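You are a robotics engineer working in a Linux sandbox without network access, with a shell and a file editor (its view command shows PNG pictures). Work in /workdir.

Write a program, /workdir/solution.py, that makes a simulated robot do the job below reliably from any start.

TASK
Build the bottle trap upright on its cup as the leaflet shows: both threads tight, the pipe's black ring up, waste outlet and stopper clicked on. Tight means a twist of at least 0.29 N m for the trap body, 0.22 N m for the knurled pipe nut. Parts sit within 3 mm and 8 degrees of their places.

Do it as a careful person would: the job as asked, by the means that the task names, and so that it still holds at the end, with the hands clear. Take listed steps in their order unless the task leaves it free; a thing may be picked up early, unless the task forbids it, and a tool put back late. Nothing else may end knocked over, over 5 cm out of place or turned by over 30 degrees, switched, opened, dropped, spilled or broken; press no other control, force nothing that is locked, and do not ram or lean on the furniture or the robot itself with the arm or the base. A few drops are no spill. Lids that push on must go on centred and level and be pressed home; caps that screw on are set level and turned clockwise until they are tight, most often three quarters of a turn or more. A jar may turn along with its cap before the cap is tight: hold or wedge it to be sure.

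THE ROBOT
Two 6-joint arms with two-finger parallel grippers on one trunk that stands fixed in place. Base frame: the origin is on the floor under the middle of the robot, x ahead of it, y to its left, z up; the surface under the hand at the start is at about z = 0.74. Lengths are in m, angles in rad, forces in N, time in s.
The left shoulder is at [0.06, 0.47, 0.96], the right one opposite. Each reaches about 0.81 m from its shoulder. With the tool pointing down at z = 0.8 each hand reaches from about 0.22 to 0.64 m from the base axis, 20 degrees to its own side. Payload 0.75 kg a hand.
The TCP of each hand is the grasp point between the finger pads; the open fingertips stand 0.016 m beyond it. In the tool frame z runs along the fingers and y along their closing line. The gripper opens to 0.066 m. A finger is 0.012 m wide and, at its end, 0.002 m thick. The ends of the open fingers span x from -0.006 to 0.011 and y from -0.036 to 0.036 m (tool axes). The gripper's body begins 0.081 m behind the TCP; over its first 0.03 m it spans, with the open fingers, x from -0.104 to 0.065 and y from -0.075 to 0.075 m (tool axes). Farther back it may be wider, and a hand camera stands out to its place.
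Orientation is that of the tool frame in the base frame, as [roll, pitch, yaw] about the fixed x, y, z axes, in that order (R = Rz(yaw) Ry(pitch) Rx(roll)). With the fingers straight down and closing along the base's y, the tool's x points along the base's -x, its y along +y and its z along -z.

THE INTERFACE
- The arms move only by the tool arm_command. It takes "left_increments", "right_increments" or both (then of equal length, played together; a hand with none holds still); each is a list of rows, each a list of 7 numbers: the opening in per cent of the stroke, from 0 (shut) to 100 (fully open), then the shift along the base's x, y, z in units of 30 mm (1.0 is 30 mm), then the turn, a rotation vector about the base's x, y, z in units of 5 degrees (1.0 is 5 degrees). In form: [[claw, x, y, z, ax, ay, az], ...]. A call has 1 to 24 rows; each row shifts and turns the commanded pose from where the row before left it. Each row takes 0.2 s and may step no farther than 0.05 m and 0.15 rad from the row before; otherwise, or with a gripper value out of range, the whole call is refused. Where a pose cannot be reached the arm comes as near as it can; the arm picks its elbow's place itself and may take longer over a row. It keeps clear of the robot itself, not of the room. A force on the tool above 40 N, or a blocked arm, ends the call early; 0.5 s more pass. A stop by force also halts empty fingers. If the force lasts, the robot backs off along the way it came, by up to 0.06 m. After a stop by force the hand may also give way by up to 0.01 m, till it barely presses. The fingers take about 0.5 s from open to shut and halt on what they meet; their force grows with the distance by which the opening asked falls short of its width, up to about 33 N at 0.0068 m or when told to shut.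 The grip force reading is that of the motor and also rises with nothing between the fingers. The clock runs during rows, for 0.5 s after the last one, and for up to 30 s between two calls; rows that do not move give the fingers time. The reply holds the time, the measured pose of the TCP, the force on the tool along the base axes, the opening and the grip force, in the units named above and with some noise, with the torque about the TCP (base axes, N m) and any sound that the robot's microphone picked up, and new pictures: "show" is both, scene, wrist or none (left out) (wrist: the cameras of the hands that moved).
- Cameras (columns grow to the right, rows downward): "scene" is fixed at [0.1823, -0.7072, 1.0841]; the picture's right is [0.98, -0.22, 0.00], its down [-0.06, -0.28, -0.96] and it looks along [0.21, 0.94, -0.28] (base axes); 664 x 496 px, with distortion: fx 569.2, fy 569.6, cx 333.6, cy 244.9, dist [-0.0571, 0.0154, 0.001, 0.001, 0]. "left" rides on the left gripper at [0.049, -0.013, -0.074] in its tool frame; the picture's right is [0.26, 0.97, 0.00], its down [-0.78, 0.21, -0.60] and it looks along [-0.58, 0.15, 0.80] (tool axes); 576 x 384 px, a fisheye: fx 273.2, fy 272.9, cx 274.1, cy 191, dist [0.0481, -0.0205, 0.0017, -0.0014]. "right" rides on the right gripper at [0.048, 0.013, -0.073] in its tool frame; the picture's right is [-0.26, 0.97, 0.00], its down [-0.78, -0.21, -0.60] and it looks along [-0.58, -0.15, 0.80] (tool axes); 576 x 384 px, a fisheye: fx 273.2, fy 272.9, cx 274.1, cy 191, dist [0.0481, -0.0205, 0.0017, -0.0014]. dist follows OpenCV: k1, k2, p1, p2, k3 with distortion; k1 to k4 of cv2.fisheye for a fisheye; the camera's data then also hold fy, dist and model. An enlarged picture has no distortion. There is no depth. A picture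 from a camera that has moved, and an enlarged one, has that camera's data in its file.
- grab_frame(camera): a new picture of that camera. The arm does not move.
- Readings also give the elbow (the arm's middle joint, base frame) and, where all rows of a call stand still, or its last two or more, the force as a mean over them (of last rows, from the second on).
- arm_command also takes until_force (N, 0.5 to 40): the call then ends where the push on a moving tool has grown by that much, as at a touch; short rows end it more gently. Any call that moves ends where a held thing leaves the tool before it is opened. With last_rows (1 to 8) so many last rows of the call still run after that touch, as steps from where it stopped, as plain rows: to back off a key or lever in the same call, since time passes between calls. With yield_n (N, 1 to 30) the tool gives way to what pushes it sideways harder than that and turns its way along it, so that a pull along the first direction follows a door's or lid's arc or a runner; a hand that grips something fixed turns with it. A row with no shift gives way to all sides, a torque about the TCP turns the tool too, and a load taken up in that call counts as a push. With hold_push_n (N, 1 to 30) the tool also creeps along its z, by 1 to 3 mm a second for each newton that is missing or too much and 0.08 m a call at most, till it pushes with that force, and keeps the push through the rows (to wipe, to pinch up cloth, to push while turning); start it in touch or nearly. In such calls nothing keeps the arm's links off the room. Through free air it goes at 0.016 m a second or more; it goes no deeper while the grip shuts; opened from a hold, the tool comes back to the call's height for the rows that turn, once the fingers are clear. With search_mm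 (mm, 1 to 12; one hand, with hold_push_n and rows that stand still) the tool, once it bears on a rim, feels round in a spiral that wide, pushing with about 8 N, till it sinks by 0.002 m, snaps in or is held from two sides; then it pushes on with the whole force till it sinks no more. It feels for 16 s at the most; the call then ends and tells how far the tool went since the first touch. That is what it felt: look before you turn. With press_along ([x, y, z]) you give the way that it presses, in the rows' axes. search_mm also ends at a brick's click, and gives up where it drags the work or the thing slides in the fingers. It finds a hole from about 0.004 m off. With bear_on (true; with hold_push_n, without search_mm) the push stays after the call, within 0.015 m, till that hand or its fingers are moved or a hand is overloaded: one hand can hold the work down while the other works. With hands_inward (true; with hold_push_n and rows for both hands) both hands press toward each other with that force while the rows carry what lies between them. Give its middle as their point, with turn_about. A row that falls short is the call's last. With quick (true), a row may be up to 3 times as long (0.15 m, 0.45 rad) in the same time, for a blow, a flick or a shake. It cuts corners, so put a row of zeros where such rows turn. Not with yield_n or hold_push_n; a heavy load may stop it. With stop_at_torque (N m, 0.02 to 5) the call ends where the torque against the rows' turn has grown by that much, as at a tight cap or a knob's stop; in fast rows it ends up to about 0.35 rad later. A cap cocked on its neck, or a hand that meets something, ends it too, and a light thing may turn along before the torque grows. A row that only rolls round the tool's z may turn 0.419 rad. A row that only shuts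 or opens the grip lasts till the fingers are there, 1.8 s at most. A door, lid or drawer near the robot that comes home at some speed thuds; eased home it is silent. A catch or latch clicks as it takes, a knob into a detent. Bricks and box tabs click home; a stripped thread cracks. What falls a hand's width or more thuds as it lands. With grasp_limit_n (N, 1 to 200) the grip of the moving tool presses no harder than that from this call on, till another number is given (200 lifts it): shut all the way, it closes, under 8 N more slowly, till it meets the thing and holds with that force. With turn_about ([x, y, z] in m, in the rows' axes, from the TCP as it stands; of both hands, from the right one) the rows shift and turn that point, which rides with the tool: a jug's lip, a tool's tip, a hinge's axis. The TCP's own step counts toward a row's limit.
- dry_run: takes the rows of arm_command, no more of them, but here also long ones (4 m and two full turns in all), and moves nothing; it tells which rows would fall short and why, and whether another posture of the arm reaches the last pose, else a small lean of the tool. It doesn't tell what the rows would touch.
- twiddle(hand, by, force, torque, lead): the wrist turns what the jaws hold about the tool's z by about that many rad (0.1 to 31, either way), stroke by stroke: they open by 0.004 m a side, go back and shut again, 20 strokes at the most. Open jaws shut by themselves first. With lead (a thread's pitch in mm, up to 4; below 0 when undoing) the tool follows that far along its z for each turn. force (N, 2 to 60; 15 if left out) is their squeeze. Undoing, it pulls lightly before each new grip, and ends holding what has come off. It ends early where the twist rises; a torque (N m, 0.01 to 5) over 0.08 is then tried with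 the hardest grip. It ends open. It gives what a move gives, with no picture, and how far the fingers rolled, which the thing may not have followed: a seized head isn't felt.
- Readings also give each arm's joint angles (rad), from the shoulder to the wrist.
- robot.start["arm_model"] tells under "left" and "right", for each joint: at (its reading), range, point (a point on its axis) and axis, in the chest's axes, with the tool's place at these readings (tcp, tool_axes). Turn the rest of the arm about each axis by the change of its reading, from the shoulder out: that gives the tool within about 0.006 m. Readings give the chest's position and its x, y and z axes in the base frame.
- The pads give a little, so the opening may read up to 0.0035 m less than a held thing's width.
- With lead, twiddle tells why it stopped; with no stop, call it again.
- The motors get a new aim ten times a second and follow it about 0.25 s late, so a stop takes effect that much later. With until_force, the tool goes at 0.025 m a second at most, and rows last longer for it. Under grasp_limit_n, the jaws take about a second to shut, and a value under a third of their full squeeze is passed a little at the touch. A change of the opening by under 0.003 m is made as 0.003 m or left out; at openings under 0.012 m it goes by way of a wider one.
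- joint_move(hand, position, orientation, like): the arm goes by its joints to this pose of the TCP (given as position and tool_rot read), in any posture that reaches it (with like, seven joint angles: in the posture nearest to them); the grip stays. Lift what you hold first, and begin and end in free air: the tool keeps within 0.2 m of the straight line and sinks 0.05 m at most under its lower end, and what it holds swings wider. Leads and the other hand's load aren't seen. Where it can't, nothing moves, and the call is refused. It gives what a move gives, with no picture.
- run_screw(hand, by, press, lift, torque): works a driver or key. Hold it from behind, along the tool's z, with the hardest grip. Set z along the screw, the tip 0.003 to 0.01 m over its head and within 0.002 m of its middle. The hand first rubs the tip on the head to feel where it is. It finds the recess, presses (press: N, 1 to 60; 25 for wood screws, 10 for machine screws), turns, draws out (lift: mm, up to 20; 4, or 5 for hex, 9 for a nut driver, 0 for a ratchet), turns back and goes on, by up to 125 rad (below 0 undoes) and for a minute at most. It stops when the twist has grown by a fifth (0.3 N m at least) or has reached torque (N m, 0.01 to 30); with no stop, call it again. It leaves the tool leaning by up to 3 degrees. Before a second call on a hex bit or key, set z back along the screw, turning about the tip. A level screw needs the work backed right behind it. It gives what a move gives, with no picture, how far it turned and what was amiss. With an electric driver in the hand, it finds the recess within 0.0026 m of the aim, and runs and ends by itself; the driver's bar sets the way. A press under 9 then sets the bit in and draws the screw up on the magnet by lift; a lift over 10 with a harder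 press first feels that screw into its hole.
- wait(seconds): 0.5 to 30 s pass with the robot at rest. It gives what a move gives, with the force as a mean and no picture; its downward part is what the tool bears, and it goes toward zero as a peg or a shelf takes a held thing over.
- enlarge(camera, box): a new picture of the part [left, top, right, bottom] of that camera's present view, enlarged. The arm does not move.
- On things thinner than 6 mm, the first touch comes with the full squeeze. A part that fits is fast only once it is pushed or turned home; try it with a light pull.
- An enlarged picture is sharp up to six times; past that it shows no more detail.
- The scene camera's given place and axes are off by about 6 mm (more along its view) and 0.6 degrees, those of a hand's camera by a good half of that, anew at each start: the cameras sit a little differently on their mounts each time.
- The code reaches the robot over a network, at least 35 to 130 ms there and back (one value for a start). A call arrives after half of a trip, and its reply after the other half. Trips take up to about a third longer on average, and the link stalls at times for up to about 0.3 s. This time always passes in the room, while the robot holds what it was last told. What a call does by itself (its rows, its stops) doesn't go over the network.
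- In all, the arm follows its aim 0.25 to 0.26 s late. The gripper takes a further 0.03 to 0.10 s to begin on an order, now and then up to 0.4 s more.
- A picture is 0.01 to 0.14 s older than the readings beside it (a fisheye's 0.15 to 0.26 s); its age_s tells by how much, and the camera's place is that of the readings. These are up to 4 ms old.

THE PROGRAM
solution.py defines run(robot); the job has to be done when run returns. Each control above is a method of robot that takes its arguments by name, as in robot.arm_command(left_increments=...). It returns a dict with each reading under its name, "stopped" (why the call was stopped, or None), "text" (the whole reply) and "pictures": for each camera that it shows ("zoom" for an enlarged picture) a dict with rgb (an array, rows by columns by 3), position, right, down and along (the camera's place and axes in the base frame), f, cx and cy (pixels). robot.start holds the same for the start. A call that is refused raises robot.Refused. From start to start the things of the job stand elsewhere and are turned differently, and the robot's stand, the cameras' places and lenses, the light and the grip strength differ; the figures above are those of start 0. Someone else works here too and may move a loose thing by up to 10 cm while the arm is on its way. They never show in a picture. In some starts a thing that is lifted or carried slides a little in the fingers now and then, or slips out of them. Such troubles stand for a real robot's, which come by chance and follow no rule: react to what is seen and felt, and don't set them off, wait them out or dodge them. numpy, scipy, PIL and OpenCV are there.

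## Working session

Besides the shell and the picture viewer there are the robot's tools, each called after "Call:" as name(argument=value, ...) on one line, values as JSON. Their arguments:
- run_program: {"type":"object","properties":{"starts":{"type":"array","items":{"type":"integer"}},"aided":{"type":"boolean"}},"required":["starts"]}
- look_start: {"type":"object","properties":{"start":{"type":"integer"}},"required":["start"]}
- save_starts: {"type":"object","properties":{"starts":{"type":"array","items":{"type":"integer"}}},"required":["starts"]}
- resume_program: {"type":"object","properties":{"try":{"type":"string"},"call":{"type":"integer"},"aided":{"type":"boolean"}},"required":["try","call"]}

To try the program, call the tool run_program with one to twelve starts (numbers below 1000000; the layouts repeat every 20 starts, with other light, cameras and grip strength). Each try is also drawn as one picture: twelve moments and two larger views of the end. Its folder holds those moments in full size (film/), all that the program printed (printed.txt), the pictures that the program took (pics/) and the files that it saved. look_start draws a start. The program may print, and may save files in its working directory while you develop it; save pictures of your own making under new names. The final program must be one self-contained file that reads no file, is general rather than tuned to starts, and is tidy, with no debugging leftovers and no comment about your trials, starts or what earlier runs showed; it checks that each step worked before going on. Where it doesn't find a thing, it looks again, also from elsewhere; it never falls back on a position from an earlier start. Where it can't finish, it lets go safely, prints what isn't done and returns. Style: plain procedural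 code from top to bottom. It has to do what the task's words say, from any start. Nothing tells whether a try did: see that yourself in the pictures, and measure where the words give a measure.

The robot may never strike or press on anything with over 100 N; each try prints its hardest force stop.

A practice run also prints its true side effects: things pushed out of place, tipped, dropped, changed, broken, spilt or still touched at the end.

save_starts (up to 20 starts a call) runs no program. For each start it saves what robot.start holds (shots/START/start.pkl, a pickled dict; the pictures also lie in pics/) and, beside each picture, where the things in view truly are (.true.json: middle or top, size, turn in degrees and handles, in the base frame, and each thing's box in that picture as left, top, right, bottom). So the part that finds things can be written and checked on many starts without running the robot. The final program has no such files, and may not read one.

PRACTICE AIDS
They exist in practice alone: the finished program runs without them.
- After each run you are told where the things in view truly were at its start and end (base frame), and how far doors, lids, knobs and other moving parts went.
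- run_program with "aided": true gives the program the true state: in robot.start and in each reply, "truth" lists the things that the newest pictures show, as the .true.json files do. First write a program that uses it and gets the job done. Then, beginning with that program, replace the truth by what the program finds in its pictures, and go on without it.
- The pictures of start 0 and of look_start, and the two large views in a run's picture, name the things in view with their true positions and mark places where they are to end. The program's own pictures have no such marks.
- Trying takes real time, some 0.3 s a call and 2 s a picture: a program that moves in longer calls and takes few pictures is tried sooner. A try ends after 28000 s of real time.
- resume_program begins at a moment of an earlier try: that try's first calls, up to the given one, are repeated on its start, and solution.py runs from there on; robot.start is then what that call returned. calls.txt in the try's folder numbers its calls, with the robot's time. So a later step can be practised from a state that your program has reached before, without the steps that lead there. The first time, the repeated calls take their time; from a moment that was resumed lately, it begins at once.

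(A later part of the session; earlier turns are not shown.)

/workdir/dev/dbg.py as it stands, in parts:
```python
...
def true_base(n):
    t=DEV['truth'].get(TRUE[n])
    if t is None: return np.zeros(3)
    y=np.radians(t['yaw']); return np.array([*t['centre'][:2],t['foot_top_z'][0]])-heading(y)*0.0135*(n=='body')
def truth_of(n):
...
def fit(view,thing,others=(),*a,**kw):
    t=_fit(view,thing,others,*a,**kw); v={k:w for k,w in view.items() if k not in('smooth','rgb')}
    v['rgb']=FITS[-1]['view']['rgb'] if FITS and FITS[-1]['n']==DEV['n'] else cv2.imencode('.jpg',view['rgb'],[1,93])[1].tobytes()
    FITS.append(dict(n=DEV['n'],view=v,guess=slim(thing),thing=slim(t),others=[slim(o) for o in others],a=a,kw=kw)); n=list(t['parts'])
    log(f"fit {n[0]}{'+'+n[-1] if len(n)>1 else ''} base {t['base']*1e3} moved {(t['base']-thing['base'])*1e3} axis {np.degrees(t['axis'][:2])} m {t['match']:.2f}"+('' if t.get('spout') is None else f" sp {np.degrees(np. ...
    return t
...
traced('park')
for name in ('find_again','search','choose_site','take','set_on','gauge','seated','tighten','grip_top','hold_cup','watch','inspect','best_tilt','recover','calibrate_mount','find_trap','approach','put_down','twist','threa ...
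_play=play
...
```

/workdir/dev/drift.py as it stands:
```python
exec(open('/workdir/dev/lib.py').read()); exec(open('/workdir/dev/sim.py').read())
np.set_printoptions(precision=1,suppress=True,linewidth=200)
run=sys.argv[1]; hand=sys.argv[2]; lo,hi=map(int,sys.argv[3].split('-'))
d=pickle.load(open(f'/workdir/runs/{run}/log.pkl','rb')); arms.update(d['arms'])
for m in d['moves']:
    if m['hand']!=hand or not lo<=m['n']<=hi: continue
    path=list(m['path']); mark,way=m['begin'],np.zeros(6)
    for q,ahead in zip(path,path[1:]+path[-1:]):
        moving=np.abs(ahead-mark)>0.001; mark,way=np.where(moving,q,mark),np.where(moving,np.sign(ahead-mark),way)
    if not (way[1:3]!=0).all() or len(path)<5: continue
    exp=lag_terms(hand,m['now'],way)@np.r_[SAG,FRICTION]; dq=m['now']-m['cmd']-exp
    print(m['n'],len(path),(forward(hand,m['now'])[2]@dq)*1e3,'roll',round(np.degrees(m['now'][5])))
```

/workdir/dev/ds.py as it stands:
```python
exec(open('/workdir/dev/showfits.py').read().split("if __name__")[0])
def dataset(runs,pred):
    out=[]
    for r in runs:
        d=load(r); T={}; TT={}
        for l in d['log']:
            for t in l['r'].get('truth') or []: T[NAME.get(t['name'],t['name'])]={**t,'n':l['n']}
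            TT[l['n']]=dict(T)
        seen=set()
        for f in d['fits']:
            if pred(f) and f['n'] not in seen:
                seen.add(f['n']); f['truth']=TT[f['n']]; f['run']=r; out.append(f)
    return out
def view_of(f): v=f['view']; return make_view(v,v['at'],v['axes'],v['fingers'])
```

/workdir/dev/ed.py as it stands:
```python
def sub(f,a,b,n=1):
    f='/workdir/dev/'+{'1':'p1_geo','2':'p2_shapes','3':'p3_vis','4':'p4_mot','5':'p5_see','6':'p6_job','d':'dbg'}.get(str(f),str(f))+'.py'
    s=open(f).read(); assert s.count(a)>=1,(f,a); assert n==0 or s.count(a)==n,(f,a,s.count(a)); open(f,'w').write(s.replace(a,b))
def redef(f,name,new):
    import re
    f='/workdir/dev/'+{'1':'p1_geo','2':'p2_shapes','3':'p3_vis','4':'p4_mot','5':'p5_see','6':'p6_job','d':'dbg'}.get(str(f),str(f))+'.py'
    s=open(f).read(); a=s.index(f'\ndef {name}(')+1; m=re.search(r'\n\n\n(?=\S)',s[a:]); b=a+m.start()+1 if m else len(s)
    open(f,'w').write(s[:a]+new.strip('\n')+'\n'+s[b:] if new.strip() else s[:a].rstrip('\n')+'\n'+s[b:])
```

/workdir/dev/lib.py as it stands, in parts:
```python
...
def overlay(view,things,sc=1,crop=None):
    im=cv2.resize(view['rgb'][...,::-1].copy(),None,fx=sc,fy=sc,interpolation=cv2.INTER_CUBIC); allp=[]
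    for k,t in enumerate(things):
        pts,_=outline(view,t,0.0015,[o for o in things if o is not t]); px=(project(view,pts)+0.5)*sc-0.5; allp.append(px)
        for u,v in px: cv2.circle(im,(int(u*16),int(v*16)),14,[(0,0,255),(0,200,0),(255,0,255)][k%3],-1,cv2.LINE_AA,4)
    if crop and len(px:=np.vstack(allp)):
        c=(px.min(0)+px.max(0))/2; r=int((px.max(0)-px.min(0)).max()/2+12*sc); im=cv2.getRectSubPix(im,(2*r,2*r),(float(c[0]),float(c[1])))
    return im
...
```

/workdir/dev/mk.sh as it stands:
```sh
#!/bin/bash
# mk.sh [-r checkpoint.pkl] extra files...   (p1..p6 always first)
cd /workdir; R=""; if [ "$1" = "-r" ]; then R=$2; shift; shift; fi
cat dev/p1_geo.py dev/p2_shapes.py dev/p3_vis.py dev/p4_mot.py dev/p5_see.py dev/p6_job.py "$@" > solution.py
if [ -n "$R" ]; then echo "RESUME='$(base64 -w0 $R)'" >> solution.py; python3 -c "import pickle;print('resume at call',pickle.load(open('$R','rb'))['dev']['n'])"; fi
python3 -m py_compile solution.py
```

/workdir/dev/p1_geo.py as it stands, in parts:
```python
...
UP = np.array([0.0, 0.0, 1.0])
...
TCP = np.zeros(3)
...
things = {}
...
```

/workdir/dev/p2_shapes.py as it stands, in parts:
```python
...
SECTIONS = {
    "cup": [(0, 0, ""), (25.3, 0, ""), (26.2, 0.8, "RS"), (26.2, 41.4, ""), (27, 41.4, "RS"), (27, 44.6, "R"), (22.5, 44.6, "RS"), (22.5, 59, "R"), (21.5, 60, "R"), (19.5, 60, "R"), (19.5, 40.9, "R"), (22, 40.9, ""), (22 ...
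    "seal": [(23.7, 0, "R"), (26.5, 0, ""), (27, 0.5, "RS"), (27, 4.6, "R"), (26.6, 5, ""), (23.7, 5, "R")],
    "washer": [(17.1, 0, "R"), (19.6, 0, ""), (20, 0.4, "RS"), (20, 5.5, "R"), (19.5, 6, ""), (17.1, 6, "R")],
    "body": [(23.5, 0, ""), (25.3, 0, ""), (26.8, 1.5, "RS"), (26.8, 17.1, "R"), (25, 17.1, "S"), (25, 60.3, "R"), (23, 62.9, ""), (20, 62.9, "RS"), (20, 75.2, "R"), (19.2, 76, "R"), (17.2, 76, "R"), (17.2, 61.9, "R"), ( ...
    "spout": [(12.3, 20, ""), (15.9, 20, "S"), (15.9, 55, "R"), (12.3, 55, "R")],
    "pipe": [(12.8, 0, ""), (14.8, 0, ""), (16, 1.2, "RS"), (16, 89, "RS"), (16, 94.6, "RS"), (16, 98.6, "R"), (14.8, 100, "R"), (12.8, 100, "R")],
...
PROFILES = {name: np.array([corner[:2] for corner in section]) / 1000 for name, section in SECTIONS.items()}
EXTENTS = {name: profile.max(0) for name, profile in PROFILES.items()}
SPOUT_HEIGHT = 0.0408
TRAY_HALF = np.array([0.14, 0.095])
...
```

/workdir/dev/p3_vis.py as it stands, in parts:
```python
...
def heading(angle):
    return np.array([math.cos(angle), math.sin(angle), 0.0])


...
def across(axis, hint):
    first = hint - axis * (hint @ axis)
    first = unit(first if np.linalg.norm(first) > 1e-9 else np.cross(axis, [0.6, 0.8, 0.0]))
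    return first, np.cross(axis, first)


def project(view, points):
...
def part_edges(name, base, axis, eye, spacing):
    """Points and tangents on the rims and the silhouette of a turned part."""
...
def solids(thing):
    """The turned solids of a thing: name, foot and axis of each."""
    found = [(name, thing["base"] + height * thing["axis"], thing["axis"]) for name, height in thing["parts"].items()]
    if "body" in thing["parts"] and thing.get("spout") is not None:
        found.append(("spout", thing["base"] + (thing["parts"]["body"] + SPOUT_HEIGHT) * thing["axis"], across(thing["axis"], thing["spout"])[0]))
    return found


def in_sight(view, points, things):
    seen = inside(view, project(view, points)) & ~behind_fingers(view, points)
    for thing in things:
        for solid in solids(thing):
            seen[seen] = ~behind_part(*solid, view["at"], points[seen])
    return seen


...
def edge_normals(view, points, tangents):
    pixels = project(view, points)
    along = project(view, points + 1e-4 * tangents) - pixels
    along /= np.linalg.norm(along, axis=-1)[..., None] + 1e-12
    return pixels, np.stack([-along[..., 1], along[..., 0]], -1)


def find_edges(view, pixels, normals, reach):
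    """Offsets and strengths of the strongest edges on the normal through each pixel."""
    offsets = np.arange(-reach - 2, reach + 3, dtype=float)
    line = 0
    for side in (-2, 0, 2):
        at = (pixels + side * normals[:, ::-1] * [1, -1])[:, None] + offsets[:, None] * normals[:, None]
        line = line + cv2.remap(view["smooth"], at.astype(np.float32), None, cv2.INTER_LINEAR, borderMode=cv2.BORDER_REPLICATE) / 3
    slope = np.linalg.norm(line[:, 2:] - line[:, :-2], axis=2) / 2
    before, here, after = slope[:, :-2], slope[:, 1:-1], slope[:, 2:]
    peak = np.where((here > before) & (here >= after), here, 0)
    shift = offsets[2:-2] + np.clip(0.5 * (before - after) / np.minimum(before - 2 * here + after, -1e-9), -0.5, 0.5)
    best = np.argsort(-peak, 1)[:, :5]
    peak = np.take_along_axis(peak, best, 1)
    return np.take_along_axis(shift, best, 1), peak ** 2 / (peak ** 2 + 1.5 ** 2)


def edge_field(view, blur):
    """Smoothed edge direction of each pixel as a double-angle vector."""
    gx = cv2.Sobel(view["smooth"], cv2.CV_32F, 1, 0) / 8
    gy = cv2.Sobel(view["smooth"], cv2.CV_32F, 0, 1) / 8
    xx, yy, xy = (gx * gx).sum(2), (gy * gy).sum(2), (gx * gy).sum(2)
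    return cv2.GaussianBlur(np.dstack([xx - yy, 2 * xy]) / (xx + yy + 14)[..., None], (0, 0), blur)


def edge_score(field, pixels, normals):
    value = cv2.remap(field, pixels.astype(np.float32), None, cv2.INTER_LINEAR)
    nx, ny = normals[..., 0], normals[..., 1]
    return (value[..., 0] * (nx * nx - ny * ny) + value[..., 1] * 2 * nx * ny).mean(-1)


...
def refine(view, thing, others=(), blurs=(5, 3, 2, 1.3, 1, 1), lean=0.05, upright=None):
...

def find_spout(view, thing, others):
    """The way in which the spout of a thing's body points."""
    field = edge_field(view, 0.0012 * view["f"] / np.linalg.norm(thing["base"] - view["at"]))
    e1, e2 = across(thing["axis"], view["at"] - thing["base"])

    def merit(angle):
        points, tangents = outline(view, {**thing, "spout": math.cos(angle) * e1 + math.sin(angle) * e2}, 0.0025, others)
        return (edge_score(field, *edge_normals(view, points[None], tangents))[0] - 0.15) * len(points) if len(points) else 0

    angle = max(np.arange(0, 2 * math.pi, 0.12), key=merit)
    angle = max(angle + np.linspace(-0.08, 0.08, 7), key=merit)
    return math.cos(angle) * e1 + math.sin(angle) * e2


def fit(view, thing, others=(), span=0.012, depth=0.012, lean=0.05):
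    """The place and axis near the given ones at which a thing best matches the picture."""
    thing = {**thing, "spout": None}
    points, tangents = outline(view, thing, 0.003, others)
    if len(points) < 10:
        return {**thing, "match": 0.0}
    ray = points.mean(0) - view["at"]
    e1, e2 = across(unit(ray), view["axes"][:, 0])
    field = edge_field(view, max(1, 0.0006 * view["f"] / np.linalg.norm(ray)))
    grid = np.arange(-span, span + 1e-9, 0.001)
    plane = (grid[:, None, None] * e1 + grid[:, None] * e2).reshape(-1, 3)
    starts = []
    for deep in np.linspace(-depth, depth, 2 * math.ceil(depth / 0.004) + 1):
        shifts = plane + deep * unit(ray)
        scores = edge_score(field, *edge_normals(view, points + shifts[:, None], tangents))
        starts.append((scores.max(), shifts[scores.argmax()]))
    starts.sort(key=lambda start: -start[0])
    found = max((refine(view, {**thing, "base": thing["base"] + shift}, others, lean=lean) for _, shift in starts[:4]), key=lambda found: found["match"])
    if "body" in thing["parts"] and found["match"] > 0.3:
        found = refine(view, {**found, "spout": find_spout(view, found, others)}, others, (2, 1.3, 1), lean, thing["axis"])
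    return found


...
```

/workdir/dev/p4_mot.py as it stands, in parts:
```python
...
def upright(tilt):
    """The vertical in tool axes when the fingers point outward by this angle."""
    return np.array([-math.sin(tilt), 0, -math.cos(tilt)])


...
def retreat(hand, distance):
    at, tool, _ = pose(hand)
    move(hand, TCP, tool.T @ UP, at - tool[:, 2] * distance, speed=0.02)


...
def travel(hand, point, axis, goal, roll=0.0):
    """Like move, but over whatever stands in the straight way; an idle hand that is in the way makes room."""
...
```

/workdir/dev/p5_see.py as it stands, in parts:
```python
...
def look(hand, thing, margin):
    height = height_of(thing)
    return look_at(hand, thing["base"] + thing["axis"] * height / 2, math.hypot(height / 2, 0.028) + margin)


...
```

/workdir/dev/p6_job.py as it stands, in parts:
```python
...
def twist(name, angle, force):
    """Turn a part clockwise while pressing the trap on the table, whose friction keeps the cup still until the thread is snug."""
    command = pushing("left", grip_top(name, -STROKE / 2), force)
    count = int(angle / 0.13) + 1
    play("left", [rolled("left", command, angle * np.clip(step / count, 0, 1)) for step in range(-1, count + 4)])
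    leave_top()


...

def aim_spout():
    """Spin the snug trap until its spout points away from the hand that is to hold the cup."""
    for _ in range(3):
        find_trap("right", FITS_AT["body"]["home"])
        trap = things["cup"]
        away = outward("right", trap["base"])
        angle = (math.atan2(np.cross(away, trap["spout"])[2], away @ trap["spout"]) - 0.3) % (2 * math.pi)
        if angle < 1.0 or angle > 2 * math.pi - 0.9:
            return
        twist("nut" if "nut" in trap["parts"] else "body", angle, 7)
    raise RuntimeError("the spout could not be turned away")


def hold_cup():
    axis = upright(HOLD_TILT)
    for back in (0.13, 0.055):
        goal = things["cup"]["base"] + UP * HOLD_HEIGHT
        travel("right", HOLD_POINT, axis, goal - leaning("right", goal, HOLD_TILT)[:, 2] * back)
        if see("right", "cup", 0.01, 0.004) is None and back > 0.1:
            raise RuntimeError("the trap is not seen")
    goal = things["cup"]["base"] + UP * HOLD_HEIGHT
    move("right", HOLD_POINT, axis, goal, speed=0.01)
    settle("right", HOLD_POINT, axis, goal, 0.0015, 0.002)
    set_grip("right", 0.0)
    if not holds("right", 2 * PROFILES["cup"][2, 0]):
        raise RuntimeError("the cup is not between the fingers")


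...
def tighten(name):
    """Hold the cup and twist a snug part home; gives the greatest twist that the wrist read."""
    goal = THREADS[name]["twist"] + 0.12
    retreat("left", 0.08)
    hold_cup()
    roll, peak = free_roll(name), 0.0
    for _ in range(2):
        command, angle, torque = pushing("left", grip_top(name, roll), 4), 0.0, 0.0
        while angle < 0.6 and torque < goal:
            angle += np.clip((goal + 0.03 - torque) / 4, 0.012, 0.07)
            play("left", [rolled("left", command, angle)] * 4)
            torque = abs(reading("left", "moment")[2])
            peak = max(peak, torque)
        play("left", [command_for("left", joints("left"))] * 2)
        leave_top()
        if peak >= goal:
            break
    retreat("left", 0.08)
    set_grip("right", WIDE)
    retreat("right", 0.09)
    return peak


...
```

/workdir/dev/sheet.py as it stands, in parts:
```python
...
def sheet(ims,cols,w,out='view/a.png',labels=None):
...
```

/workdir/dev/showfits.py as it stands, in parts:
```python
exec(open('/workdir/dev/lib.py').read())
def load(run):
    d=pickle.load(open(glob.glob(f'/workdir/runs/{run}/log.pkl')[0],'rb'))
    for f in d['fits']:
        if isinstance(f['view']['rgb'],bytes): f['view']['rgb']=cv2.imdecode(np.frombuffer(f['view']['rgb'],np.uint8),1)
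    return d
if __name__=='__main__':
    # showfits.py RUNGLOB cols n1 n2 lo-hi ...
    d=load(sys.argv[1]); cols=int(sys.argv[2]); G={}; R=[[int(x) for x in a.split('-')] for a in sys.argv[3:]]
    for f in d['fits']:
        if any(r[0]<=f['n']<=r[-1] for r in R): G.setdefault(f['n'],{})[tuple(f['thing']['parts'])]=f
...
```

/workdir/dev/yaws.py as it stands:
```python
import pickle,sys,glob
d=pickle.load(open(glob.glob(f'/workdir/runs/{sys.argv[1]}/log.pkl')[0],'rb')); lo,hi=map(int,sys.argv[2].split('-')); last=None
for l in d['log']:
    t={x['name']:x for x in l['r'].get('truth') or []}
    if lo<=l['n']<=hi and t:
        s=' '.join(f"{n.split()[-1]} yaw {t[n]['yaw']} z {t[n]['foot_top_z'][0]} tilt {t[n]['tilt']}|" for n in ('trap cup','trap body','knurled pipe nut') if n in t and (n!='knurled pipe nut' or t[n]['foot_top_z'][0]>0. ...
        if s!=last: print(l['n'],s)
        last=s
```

View /workdir/view/a.png

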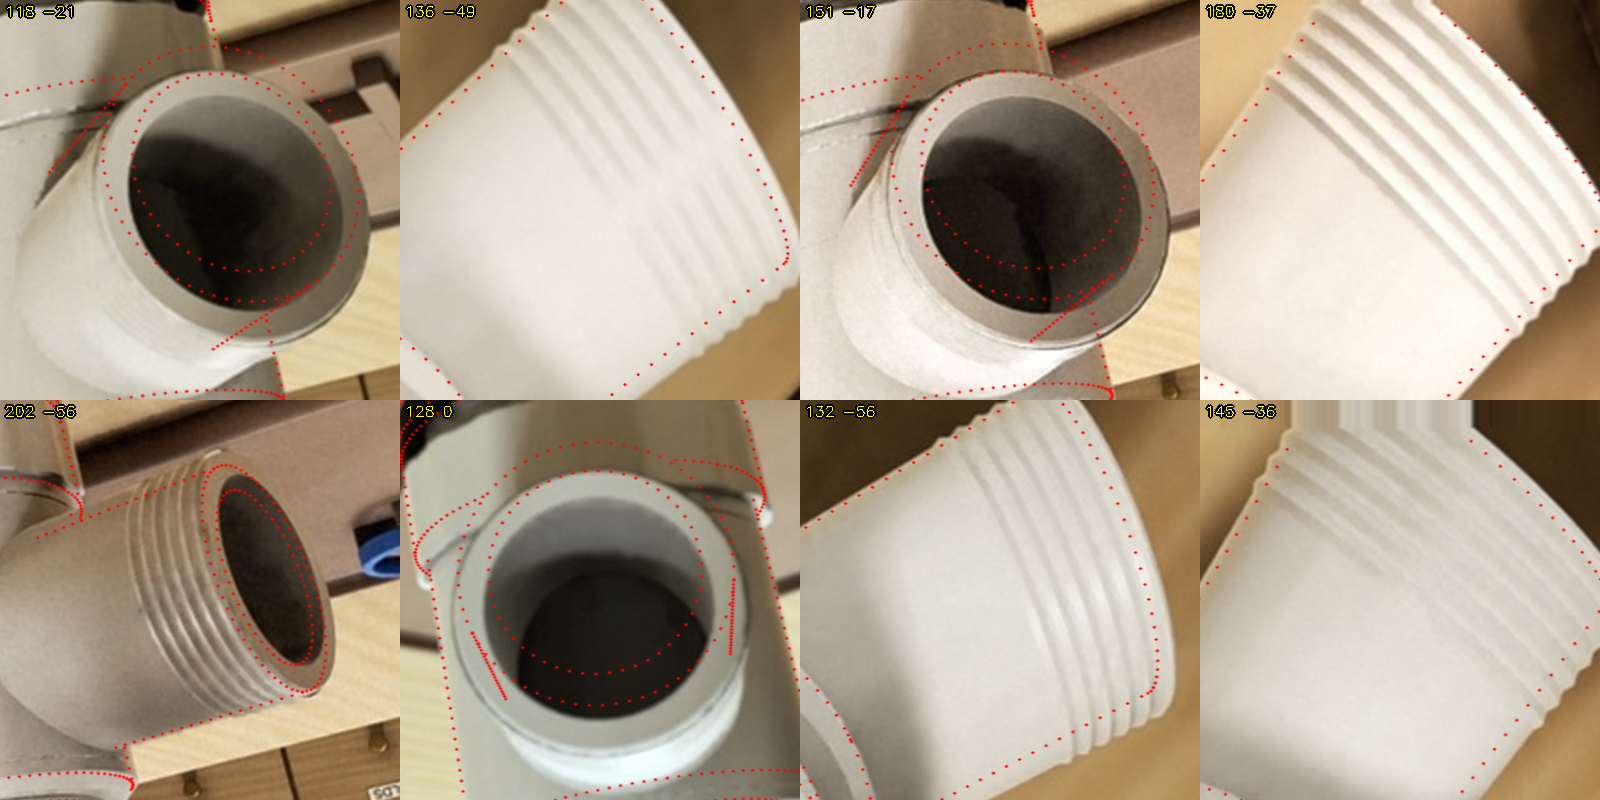

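```bash
cd /workdir; cat > /tmp/t.py <<'E'
exec(open('/workdir/dev/ds.py').read())
D=pickle.load(open('/tmp/spout.pkl','rb'))
S=[]
for f in D:
    y=np.radians(f['truth']['body']['yaw']); v=view_of(f); t={**f['thing'],'spout':heading(y)}
    rel=np.degrees((y-np.arctan2(*(v['at']-t['base'])[1::-1])+np.pi)%(2*np.pi)-np.pi)
    if abs(rel)<110 and 'nut' not in t['parts']:
        tb=f['truth']['body']; t['parts']={**t['parts'],'body':tb['foot_top_z'][0]-(0.74 if 'cup' in t['parts'] else tb['foot_top_z'][0])}
        t=refine(v,t,(),(2,1.3,1),0.012); S.append((v,t,y))
print(len(S))
def setp(p):
    global SPOUT_HEIGHT
    SPOUT_HEIGHT=p[0]/1e3; SECTIONS['spout']=[(p[3],20,''),(p[2],20,'S'),(p[4],p[1],'R'),(p[3],p[1],'R')]; PROFILES['spout']=np.array([c[:2] for c in SECTIONS['spout']])/1e3
def score(p,sig):
    setp(p); tot=[]
    for v,t,y in S:
        best=0
        for dy in (-0.015,0,0.015):
            tt={**t,'spout':heading(y+dy)}; pts,tg,out,_=part_edges(*solids(tt)[-1],v['at'],0.002); seen=in_sight(v,pts+1e-4*out,[tt])
            if seen.sum()<10: continue
            off,st=find_edges(v,*edge_normals(v,pts[seen],tg[seen]),int(3*sig+2)); best=max(best,(st*np.exp(-0.5*(off/sig)**2)).max(1).mean())
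        tot.append(best)
    return np.mean(tot)
p=np.array([44,55,16.5,13,16.5])
for sig,step in ((4,0.8),(2.5,0.4),(1.5,0.2)):
    s=score(p,sig)
    for it in range(3):
        for k in range(5):
            for d in (step,-step):
                q=p.copy(); q[k]+=d; s2=score(q,sig)
                if s2>s: p,s=q,s2; break
    print(sig,p,s)
E
python3 /tmp/t.py
```

```text
51
4 [41.6 54.2 16.5 14.6 16.5] 0.8096288277265191
2.5 [40.4 54.6 16.5 15.4 16.9] 0.7785824792228658
1.5 [40.  54.8 16.7 16.  16.9] 0.697164125353114
```

```bash
cd /workdir; python3 - <<'E'
s=open('/tmp/t.py').read()
s=s.replace("if abs(rel)<110 and 'nut' not in t['parts']:","if abs(rel)<100 and 'nut' not in t['parts'] and np.linalg.norm((v['at']-t['base'])[:2])>0.12:")
s=s.replace("np.array([44,55,16.5,13,16.5])","np.array([45,55,16.5,13.2,16.5])").replace("((4,0.8),(2.5,0.4),(1.5,0.2))","((2.5,0.4),(1.5,0.2),(1.2,0.1))")
s+='''
setp(p); ims=[]
for v,t,y in S[::max(1,len(S)//8)][:8]:
    c=project(v,solids(t)[-1][1]+0.04*heading(y)); im=overlay(v,[t],2); ims.append(cv2.getRectSubPix(im,(400,400),(float(c[0]*2),float(c[1]*2))))
sheet(ims,4,400)
'''
open('/tmp/t.py','w').write(s)
E
python3 /tmp/t.py
```

```text
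18
2.5 [45.4 54.2 17.7 13.2 16.1] 0.5317646037114409
1.5 [45.4 54.2 17.7 13.2 16.1] 0.3964762932631764
1.2 [45.4 54.2 17.8 13.2 16.2] 0.33815425224339246
```

View /workdir/view/a.png

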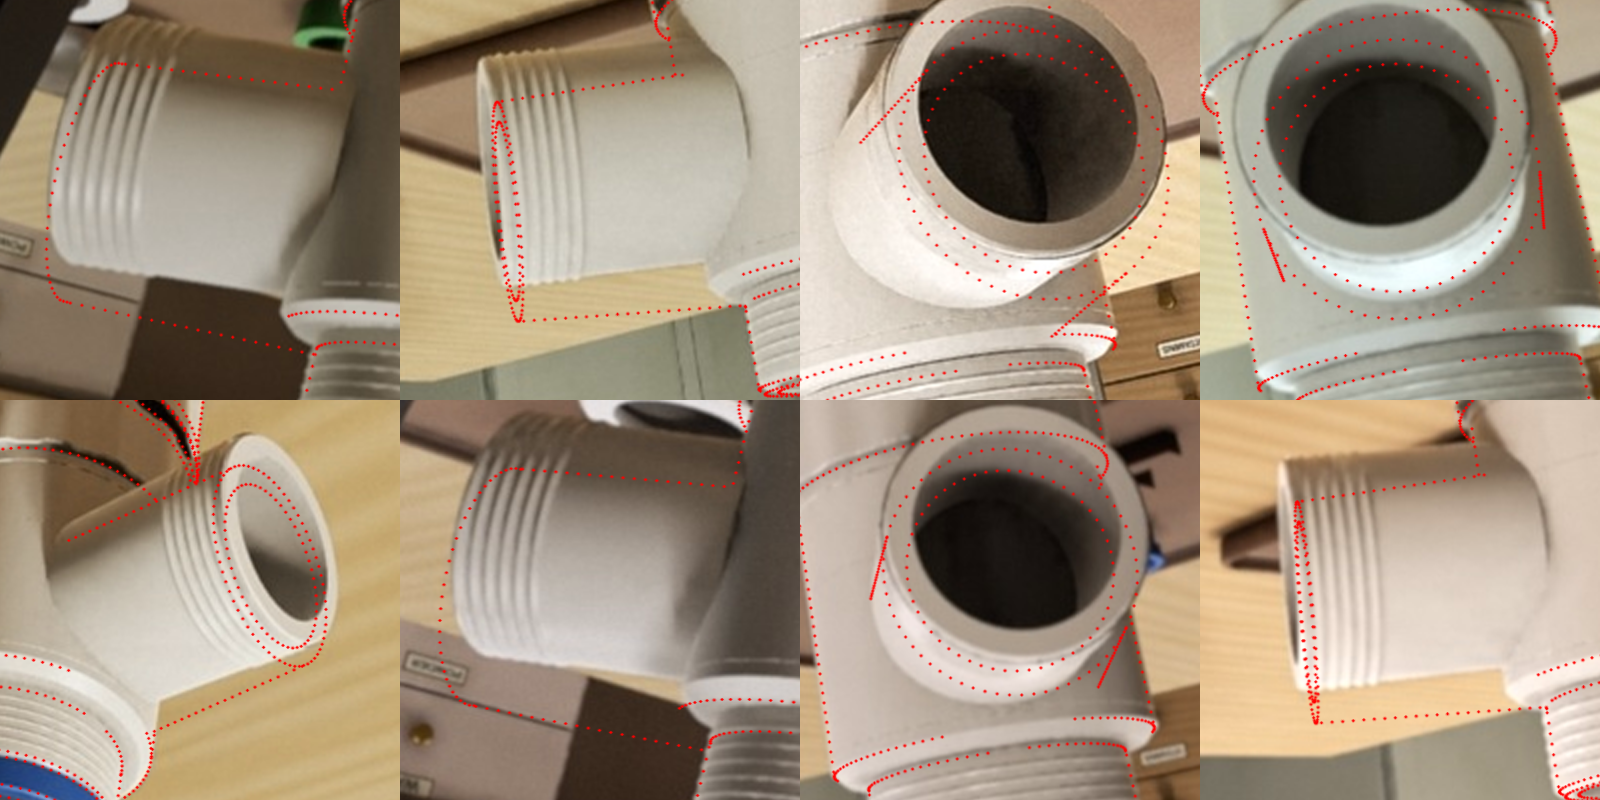

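```bash
cd /workdir; sed -i 's/np.array(\[45,55,16.5,13.2,16.5\])/np.array([40.6,55.5,16.2,12.8,16.2])/' /tmp/t.py; python3 /tmp/t.py
```

```text
18
2.5 [39.8 55.5 17.  13.2 16.6] 0.7673956888416584
1.5 [39.8 55.3 17.  13.2 16.8] 0.631028085003814
1.2 [39.7 55.3 17.1 13.3 16.7] 0.5652678306245318
```

View /workdir/view/a.png

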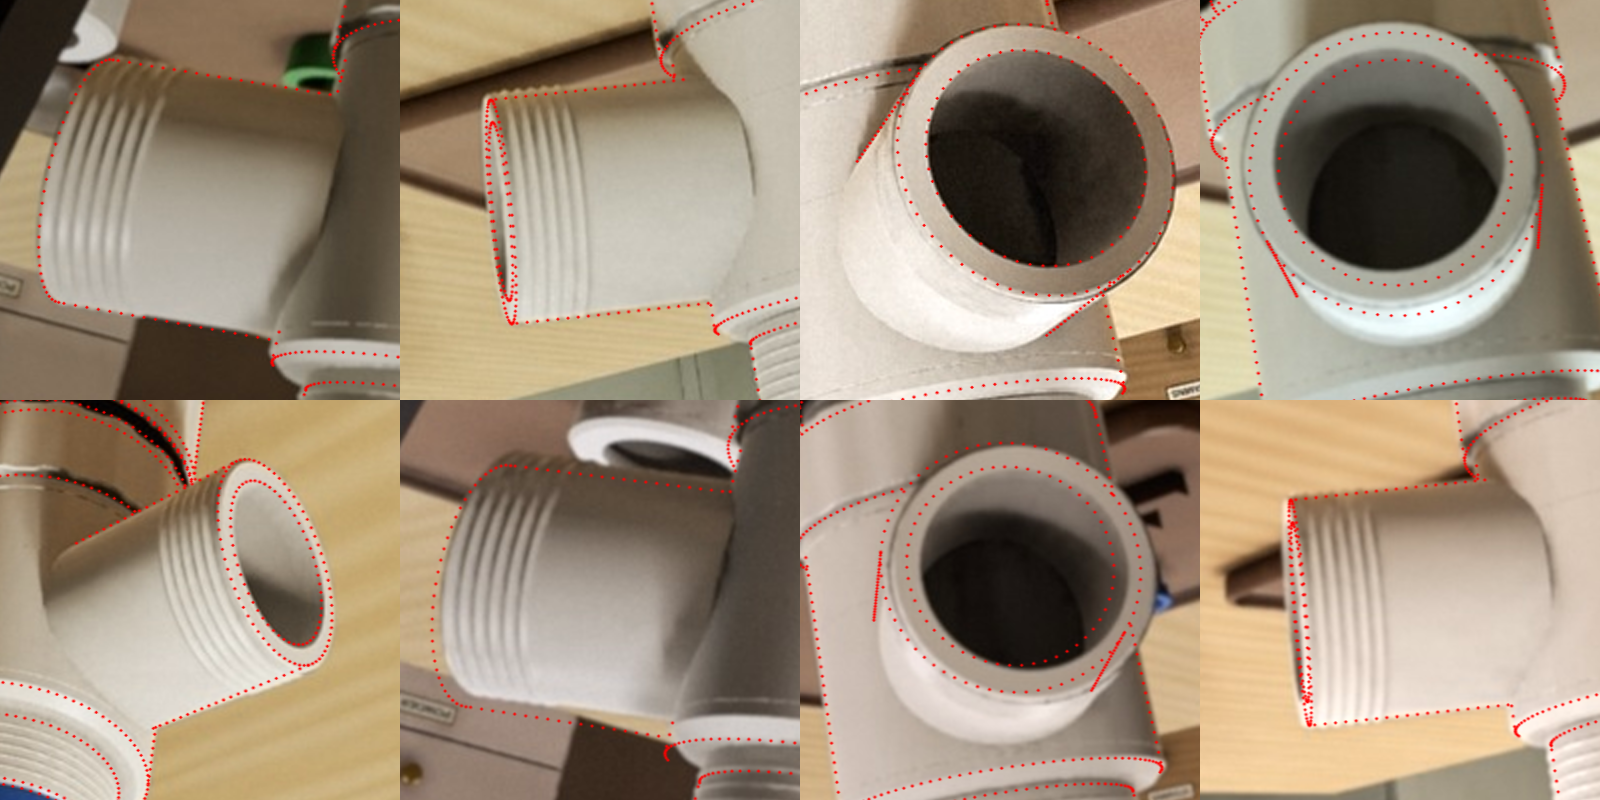

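```bash
cd /workdir; python3 - <<'E'
exec(open('/workdir/dev/ed.py').read())
sub(2,'"spout": [(12.3, 20, ""), (15.9, 20, "S"), (15.9, 55, "R"), (12.3, 55, "R")]','"spout": [(13.3, 20, ""), (17, 20, "S"), (16.8, 55.2, "R"), (13.3, 55.2, "R")]')
sub(2,'SPOUT_HEIGHT = 0.0408','SPOUT_HEIGHT = 0.04')
redef(3,'find_spout','''
def find_spout(view, thing, others):
    """The way in which the spout of a thing's body points; away from the camera if nothing of it shows."""
    e1, e2 = across(thing["axis"], view["at"] - thing["base"])
    scale = view["f"] / np.linalg.norm(thing["base"] - view["at"])

    def merit(angle, blur):
        trial = {**thing, "spout": math.cos(angle) * e1 + math.sin(angle) * e2}
        points, tangents, outward, _ = part_edges(*solids(trial)[-1], view["at"], 0.002)
        seen = in_sight(view, points + 1e-4 * outward, [trial, *others])
        if seen.sum() < 8:
            return 0
        offsets, strengths = find_edges(view, *edge_normals(view, points[seen], tangents[seen]), int(2 * blur + 2), True)
        return ((strengths * np.exp(-0.5 * (offsets / blur) ** 2)).max(1) - BASE).sum()

    angles = np.arange(0, 2 * math.pi, 0.07)
    merits = np.array([merit(angle, 0.0015 * scale) for angle in angles])
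    peaks = [k for k in np.argsort(-merits) if merits[k] >= max(merits[k - 1], merits[(k + 1) % len(angles)])][:4]
    best, angle = max((merit(angle, 0.0006 * scale), angle) for k in peaks for angle in angles[k] + np.linspace(-0.06, 0.06, 7))
    return (math.cos(angle) * e1 + math.sin(angle) * e2 if best > LEAST else -e1), best
''')
sub(3,'def find_edges(view, pixels, normals, reach):','def find_edges(view, pixels, normals, reach, strict=False):')
sub(3,'''    slope = np.linalg.norm(line[:, 2:] - line[:, :-2], axis=2) / 2
''','''    slope = np.linalg.norm(line[:, 2:] - line[:, :-2], axis=2) / 2
''')
E
cat > /tmp/t.py <<'E'
exec(open('/workdir/dev/ds.py').read())
D=pickle.load(open('/tmp/spout.pkl','rb')); LEAST=-99
import time
for BASE in (0.3,0.4):
  rows=[]; t0=time.time()
  for f in D:
    y=np.radians(f['truth']['body']['yaw']); v=view_of(f); t={**f['thing'],'spout':None}
    rel=np.degrees((y-np.arctan2(*(v['at']-t['base'])[1::-1])+np.pi)%(2*np.pi)-np.pi)
    s,b=find_spout(v,t,[]); e=np.degrees((np.arctan2(s[1],s[0])-y+np.pi)%(2*np.pi)-np.pi)
    rows.append((np.linalg.norm((v['at']-t['base'])[:2])>0.09,abs(rel),e,b))
  print(BASE,(time.time()-t0)/len(D))
  for side in (1,0): print(' '.join(f"{r:.0f}:{e:.0f}/{b:.0f}" for s,r,e,b in sorted(rows) if s==side))
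E
python3 /tmp/t.py
```

```text
0.3 0.15335587705119272
0:5/17 7:-4/6 13:-6/8 14:-0/36 14:3/6 17:-2/19 18:-2/13 19:0/42 21:-13/14 41:-1/48 41:-1/48 56:3/48 72:3/53 74:-2/55 80:-0/20 80:-0/20 80:0/25 83:-10/28 83:-15/25 93:-20/23 99:-26/19 110:-2/30 115:-56/9 119:-3/26 153:101/17 154:45/8 155:20/13 155:1/11 156:89/12 156:-86/9 157:1/8 157:126/24 158:-135/32 158:-136/11 158:-134/30 160:128/14 164:-128/-4 165:-49/8 165:-48/9 165:-173/0 165:-170/-0 165:-170/2 165:124/20 167:-100/20 178:-121/10 180:148/7 180:115/13
8:-1/14 26:-0/15 36:-1/17 37:-0/12 37:-1/14 40:-1/17 45:0/22 49:-2/15 52:-1/22 54:-1/22 55:-4/9 56:-3/7 67:-175/3 69:-2/12 69:-2/12 71:1/26 71:0/10 71:-0/27 71:-0/14 71:1/13 72:1/27 72:0/24 72:1/12 81:-3/11 81:-0/9 82:0/10 83:-0/11 86:-4/10 89:0/17 89:-0/10 92:-3/9 93:-2/4 93:-1/7 93:0/7 103:1/7 103:1/7 132:0/10 132:1/13 137:-0/7 138:5/6 138:-1/5 155:0/23
0.4 0.16352598854665007
0:5/4 7:-112/-3 13:-118/-0 14:-0/23 14:-83/1 17:-2/6 18:-2/1 19:0/29 21:-13/1 41:-1/35 41:-1/35 56:3/35 72:3/41 74:-2/42 80:-0/14 80:-0/14 80:0/19 83:-10/16 83:-15/13 93:-20/11 99:-26/7 110:-2/24 115:15/6 119:-3/20 153:101/12 154:-0/4 155:20/9 155:1/8 156:1/8 156:1/6 157:1/6 157:126/12 158:-135/23 158:-122/0 158:-134/21 160:33/2 164:31/0 165:-49/3 165:-48/4 165:-1/3 165:30/0 165:-170/-10 165:124/11 167:-100/12 178:126/9 180:45/7 180:72/2
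8:-1/11 26:-0/11 36:-1/13 37:-0/8 37:-1/9 40:-1/12 45:0/16 49:-2/9 52:-1/16 54:-1/16 55:-4/3 56:-118/2 67:-175/-3 69:-2/6 69:-2/6 71:1/20 71:0/8 71:-0/21 71:-0/9 71:1/11 72:1/21 72:0/18 72:1/10 81:-3/5 81:-0/4 82:0/8 83:-0/9 86:-4/5 89:0/12 89:-0/5 92:-3/3 93:-3/-1 93:-1/5 93:0/5 103:1/5 103:1/6 132:0/7 132:1/10 137:4/4 138:5/4 138:22/3 155:0/19
```

```bash
cd /workdir; python3 - <<'E'
exec(open('/workdir/dev/ed.py').read())
sub(3,'def find_edges(view, pixels, normals, reach, strict=False):','def find_edges(view, pixels, normals, reach):')
redef(3,'find_spout','''
def spout_merits(view, thing, others, ways):
    """How well the picture shows the body's spout pointing in each of these ways."""
    field, merits = edge_field(view, BL * view["f"] / np.linalg.norm(thing["base"] - view["at"])), []
    for way in ways:
        trial = {**thing, "spout": way}
        points, tangents, outward, _ = part_edges(*solids(trial)[-1], view["at"], 0.002)
        seen = in_sight(view, points + 1e-4 * outward, [trial, *others])
        merits.append((edge_score(field, *edge_normals(view, points[None, seen], tangents[seen]))[0] - BASE) * seen.sum() if seen.any() else 0)
    return np.array(merits)
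''')
E
cat > /tmp/t.py <<'E'
exec(open('/workdir/dev/ds.py').read())
D=pickle.load(open('/tmp/spout.pkl','rb')); A=np.arange(0,2*np.pi,0.04)
import time
V=[]
for f in D:
    v=view_of(f); t={**f['thing'],'spout':None}
    if np.linalg.norm((v['at']-t['base'])[:2])>0.09: V.append((f,v,t))
for BL,BASE in ((0.0006,0.2),(0.001,0.2),(0.001,0.15)):
  rows=[]; t0=time.time()
  for f,v,t in V:
    y=np.radians(f['truth']['body']['yaw'])
    rel=np.degrees((y-np.arctan2(*(v['at']-t['base'])[1::-1])+np.pi)%(2*np.pi)-np.pi)
    m=spout_merits(v,t,[],[heading(a) for a in A]); e=np.degrees((A[m.argmax()]-y+np.pi)%(2*np.pi)-np.pi)
    rows.append((abs(rel),e,m.max(),f['run'][2:3]+f['run'][9:]+'.'+str(f['n'])))
  print(BL,BASE,(time.time()-t0)/len(V))
  print(' '.join(f"{r:.0f}:{e:.0f}/{b:.0f}"+(f"[{n}]" if abs(e)>25 and b>5 else '') for r,e,b,n in sorted(rows)))
E
python3 /tmp/t.py
```

```text
0.0006 0.2 0.19422489024223166
0:-4/4 7:-159/2 13:178/2 14:-0/30 14:-2/7 17:-178/1 18:-178/1 19:0/51 21:-174/1 41:-1/60 41:-1/58 56:3/31 72:1/37 74:-0/44 80:-1/22 80:-1/25 80:-1/25 83:30/5[91.150] 83:40/5[81.147] 93:32/6[90.117] 99:23/8 110:-0/19 115:17/2 119:-2/20 153:80/8[95.247] 154:0/4 155:46/8[95.245] 155:1/14 156:1/8 156:-87/7[95.356] 157:2/5 157:-62/3 158:96/10[91.216] 158:-0/2 158:103/7[90.182] 160:2/5 164:31/3 165:-42/13[95.493] 165:-42/13[95.494] 165:-33/4 165:-171/7[95.561] 165:-171/10[95.562] 165:84/16[95.434] 167:118/7[95.436] 178:105/9[95.176] 180:78/12[95.172] 180:16/2
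0.001 0.2 0.1955288420332239
0:-4/2 7:-159/1 13:178/1 14:-0/23 14:-2/6 17:-178/1 18:-178/0 19:0/39 21:-174/0 41:-1/51 41:-1/48 56:1/29 72:1/31 74:2/40 80:-1/20 80:-1/23 80:-1/21 83:33/4 83:35/4 93:32/5 99:23/7 110:-0/14 115:15/2 119:-2/13 153:83/7[95.247] 154:0/4 155:46/6[95.245] 155:1/11 156:1/5 156:-87/6[95.356] 157:-0/4 157:57/4 158:98/9[91.216] 158:-0/1 158:103/6[90.182] 160:2/3 164:31/2 165:-42/12[95.493] 165:-42/12[95.494] 165:-33/4 165:-171/5 165:-171/8[95.562] 165:84/15[95.434] 167:120/7[95.436] 178:108/7[95.176] 180:78/12[95.172] 180:16/2
0.001 0.15 0.1913675348809425
0:-4/8 7:-1/5 13:-3/6 14:-0/30 14:-2/12 17:1/6 18:-178/1 19:0/45 21:2/3 41:-1/58 41:-1/55 56:1/35 72:1/37 74:2/46 80:-1/23 80:-1/25 80:-1/24 83:33/7[91.150] 83:35/7[81.147] 93:-21/8 99:23/9 110:-0/17 115:15/4 119:-2/16 153:83/8[95.247] 154:0/5 155:46/8[95.245] 155:1/13 156:1/6 156:-87/9[95.356] 157:-0/5 157:57/6[90.178] 158:98/11[91.216] 158:-0/2 158:103/6[90.182] 160:2/4 164:31/3 165:-42/15[95.493] 165:-42/15[95.494] 165:-45/6[95.532] 165:-171/11[95.561] 165:-171/14[95.562] 165:84/17[95.434] 167:120/8[95.436] 178:108/9[95.176] 180:78/14[95.172] 180:16/2
```

```bash
cd /workdir; python3 - <<'E'
exec(open('/workdir/dev/ed.py').read())
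redef(3,'spout_merits','''
def find_spout(view, thing, others=()):
    """The way in which the picture best shows the spout of a thing's body pointing."""
    field = edge_field(view, 0.0008 * view["f"] / np.linalg.norm(thing["base"] - view["at"]))
    e1, e2 = across(thing["axis"], view["at"] - thing["base"])

    def merit(way):
        trial = {**thing, "spout": way}
        points, tangents, outward, _ = part_edges(*solids(trial)[-1], view["at"], 0.002)
        seen = in_sight(view, points + 1e-4 * outward, [trial, *others])
        return (edge_score(field, *edge_normals(view, points[None, seen], tangents[seen]))[0] - 0.15) * seen.sum() if seen.any() else 0

    return max((math.cos(angle) * e1 + math.sin(angle) * e2 for angle in np.arange(0, 2 * math.pi, 0.04)), key=merit)
''')
sub(3,'''        found = refine(view, {**found, "spout": find_spout(view, found, others)}, others, (2, 1.3, 1), lean, thing["axis"])
    return found''','''        spouted = refine(view, {**found, "spout": find_spout(view, found, others)}, others, (3, 2, 1.3, 1), lean, thing["axis"])
        return max(found, spouted, key=lambda found: found["match"])
    return found''')
redef(6,'aim_spout','''
def aim_spout():
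    """Spin the snug trap until its spout, seen from above, points away from the hand that is to hold the cup."""
    for _ in range(4):
        trap = things["cup"]
        travel("left", TCP, upright(0), trap["base"] + UP * 0.27)
        view = look("left", trap, 0.0)
        spout, away = find_spout(view, fit(view, trap, (), 0.008, 0.004, 0.012)), outward("right", trap["base"])
        angle = (math.atan2(np.cross(away, spout)[2], away @ spout) - 0.3) % (2 * math.pi)
        if angle < 1.0 or angle > 2 * math.pi - 0.9:
            return
        twist("nut" if "nut" in trap["parts"] else "body", angle, 7)
    raise RuntimeError("the spout could not be turned away")
''')
sub(6,'''    retreat("left", 0.08)
    hold_cup()''','''    hold_cup()''')
sub(6,'''    for _ in range(2):
        command, angle''','''    for _ in range(3):
        command, angle''')
E
sed -i 's/if np.linalg.norm((v\[.at.\]-t\[.base.\])\[:2\])>0.09/if np.linalg.norm((v["at"]-t["base"])[:2])<0.09/; s/for BL,BASE in .*/for BL,BASE in ((0,0),):/; s/m=spout_merits.*/s=find_spout(v,t); m=np.array([9]); e=np.degrees((np.arctan2(s[1],s[0])-y+np.pi)%(2*np.pi)-np.pi)/' /tmp/t.py; python3 /tmp/t.py; dev/mk.sh dev/dbg.py
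```

```text
0 0 0.16790392285301572
8:-1/9 26:0/9 36:-1/9 37:-1/9 37:-1/9 40:0/9 45:1/9 49:-1/9 52:-2/9 54:-1/9 55:-3/9 56:-1/9 67:-3/9 69:-1/9 69:-2/9 71:1/9 71:0/9 71:-0/9 71:-0/9 71:2/9 72:1/9 72:0/9 72:2/9 81:-2/9 81:0/9 82:1/9 83:0/9 86:-5/9 89:0/9 89:-1/9 92:-3/9 93:-2/9 93:-0/9 93:-0/9 103:1/9 103:1/9 132:1/9 132:1/9 137:2/9 138:1/9 138:1/9 155:-0/9
```

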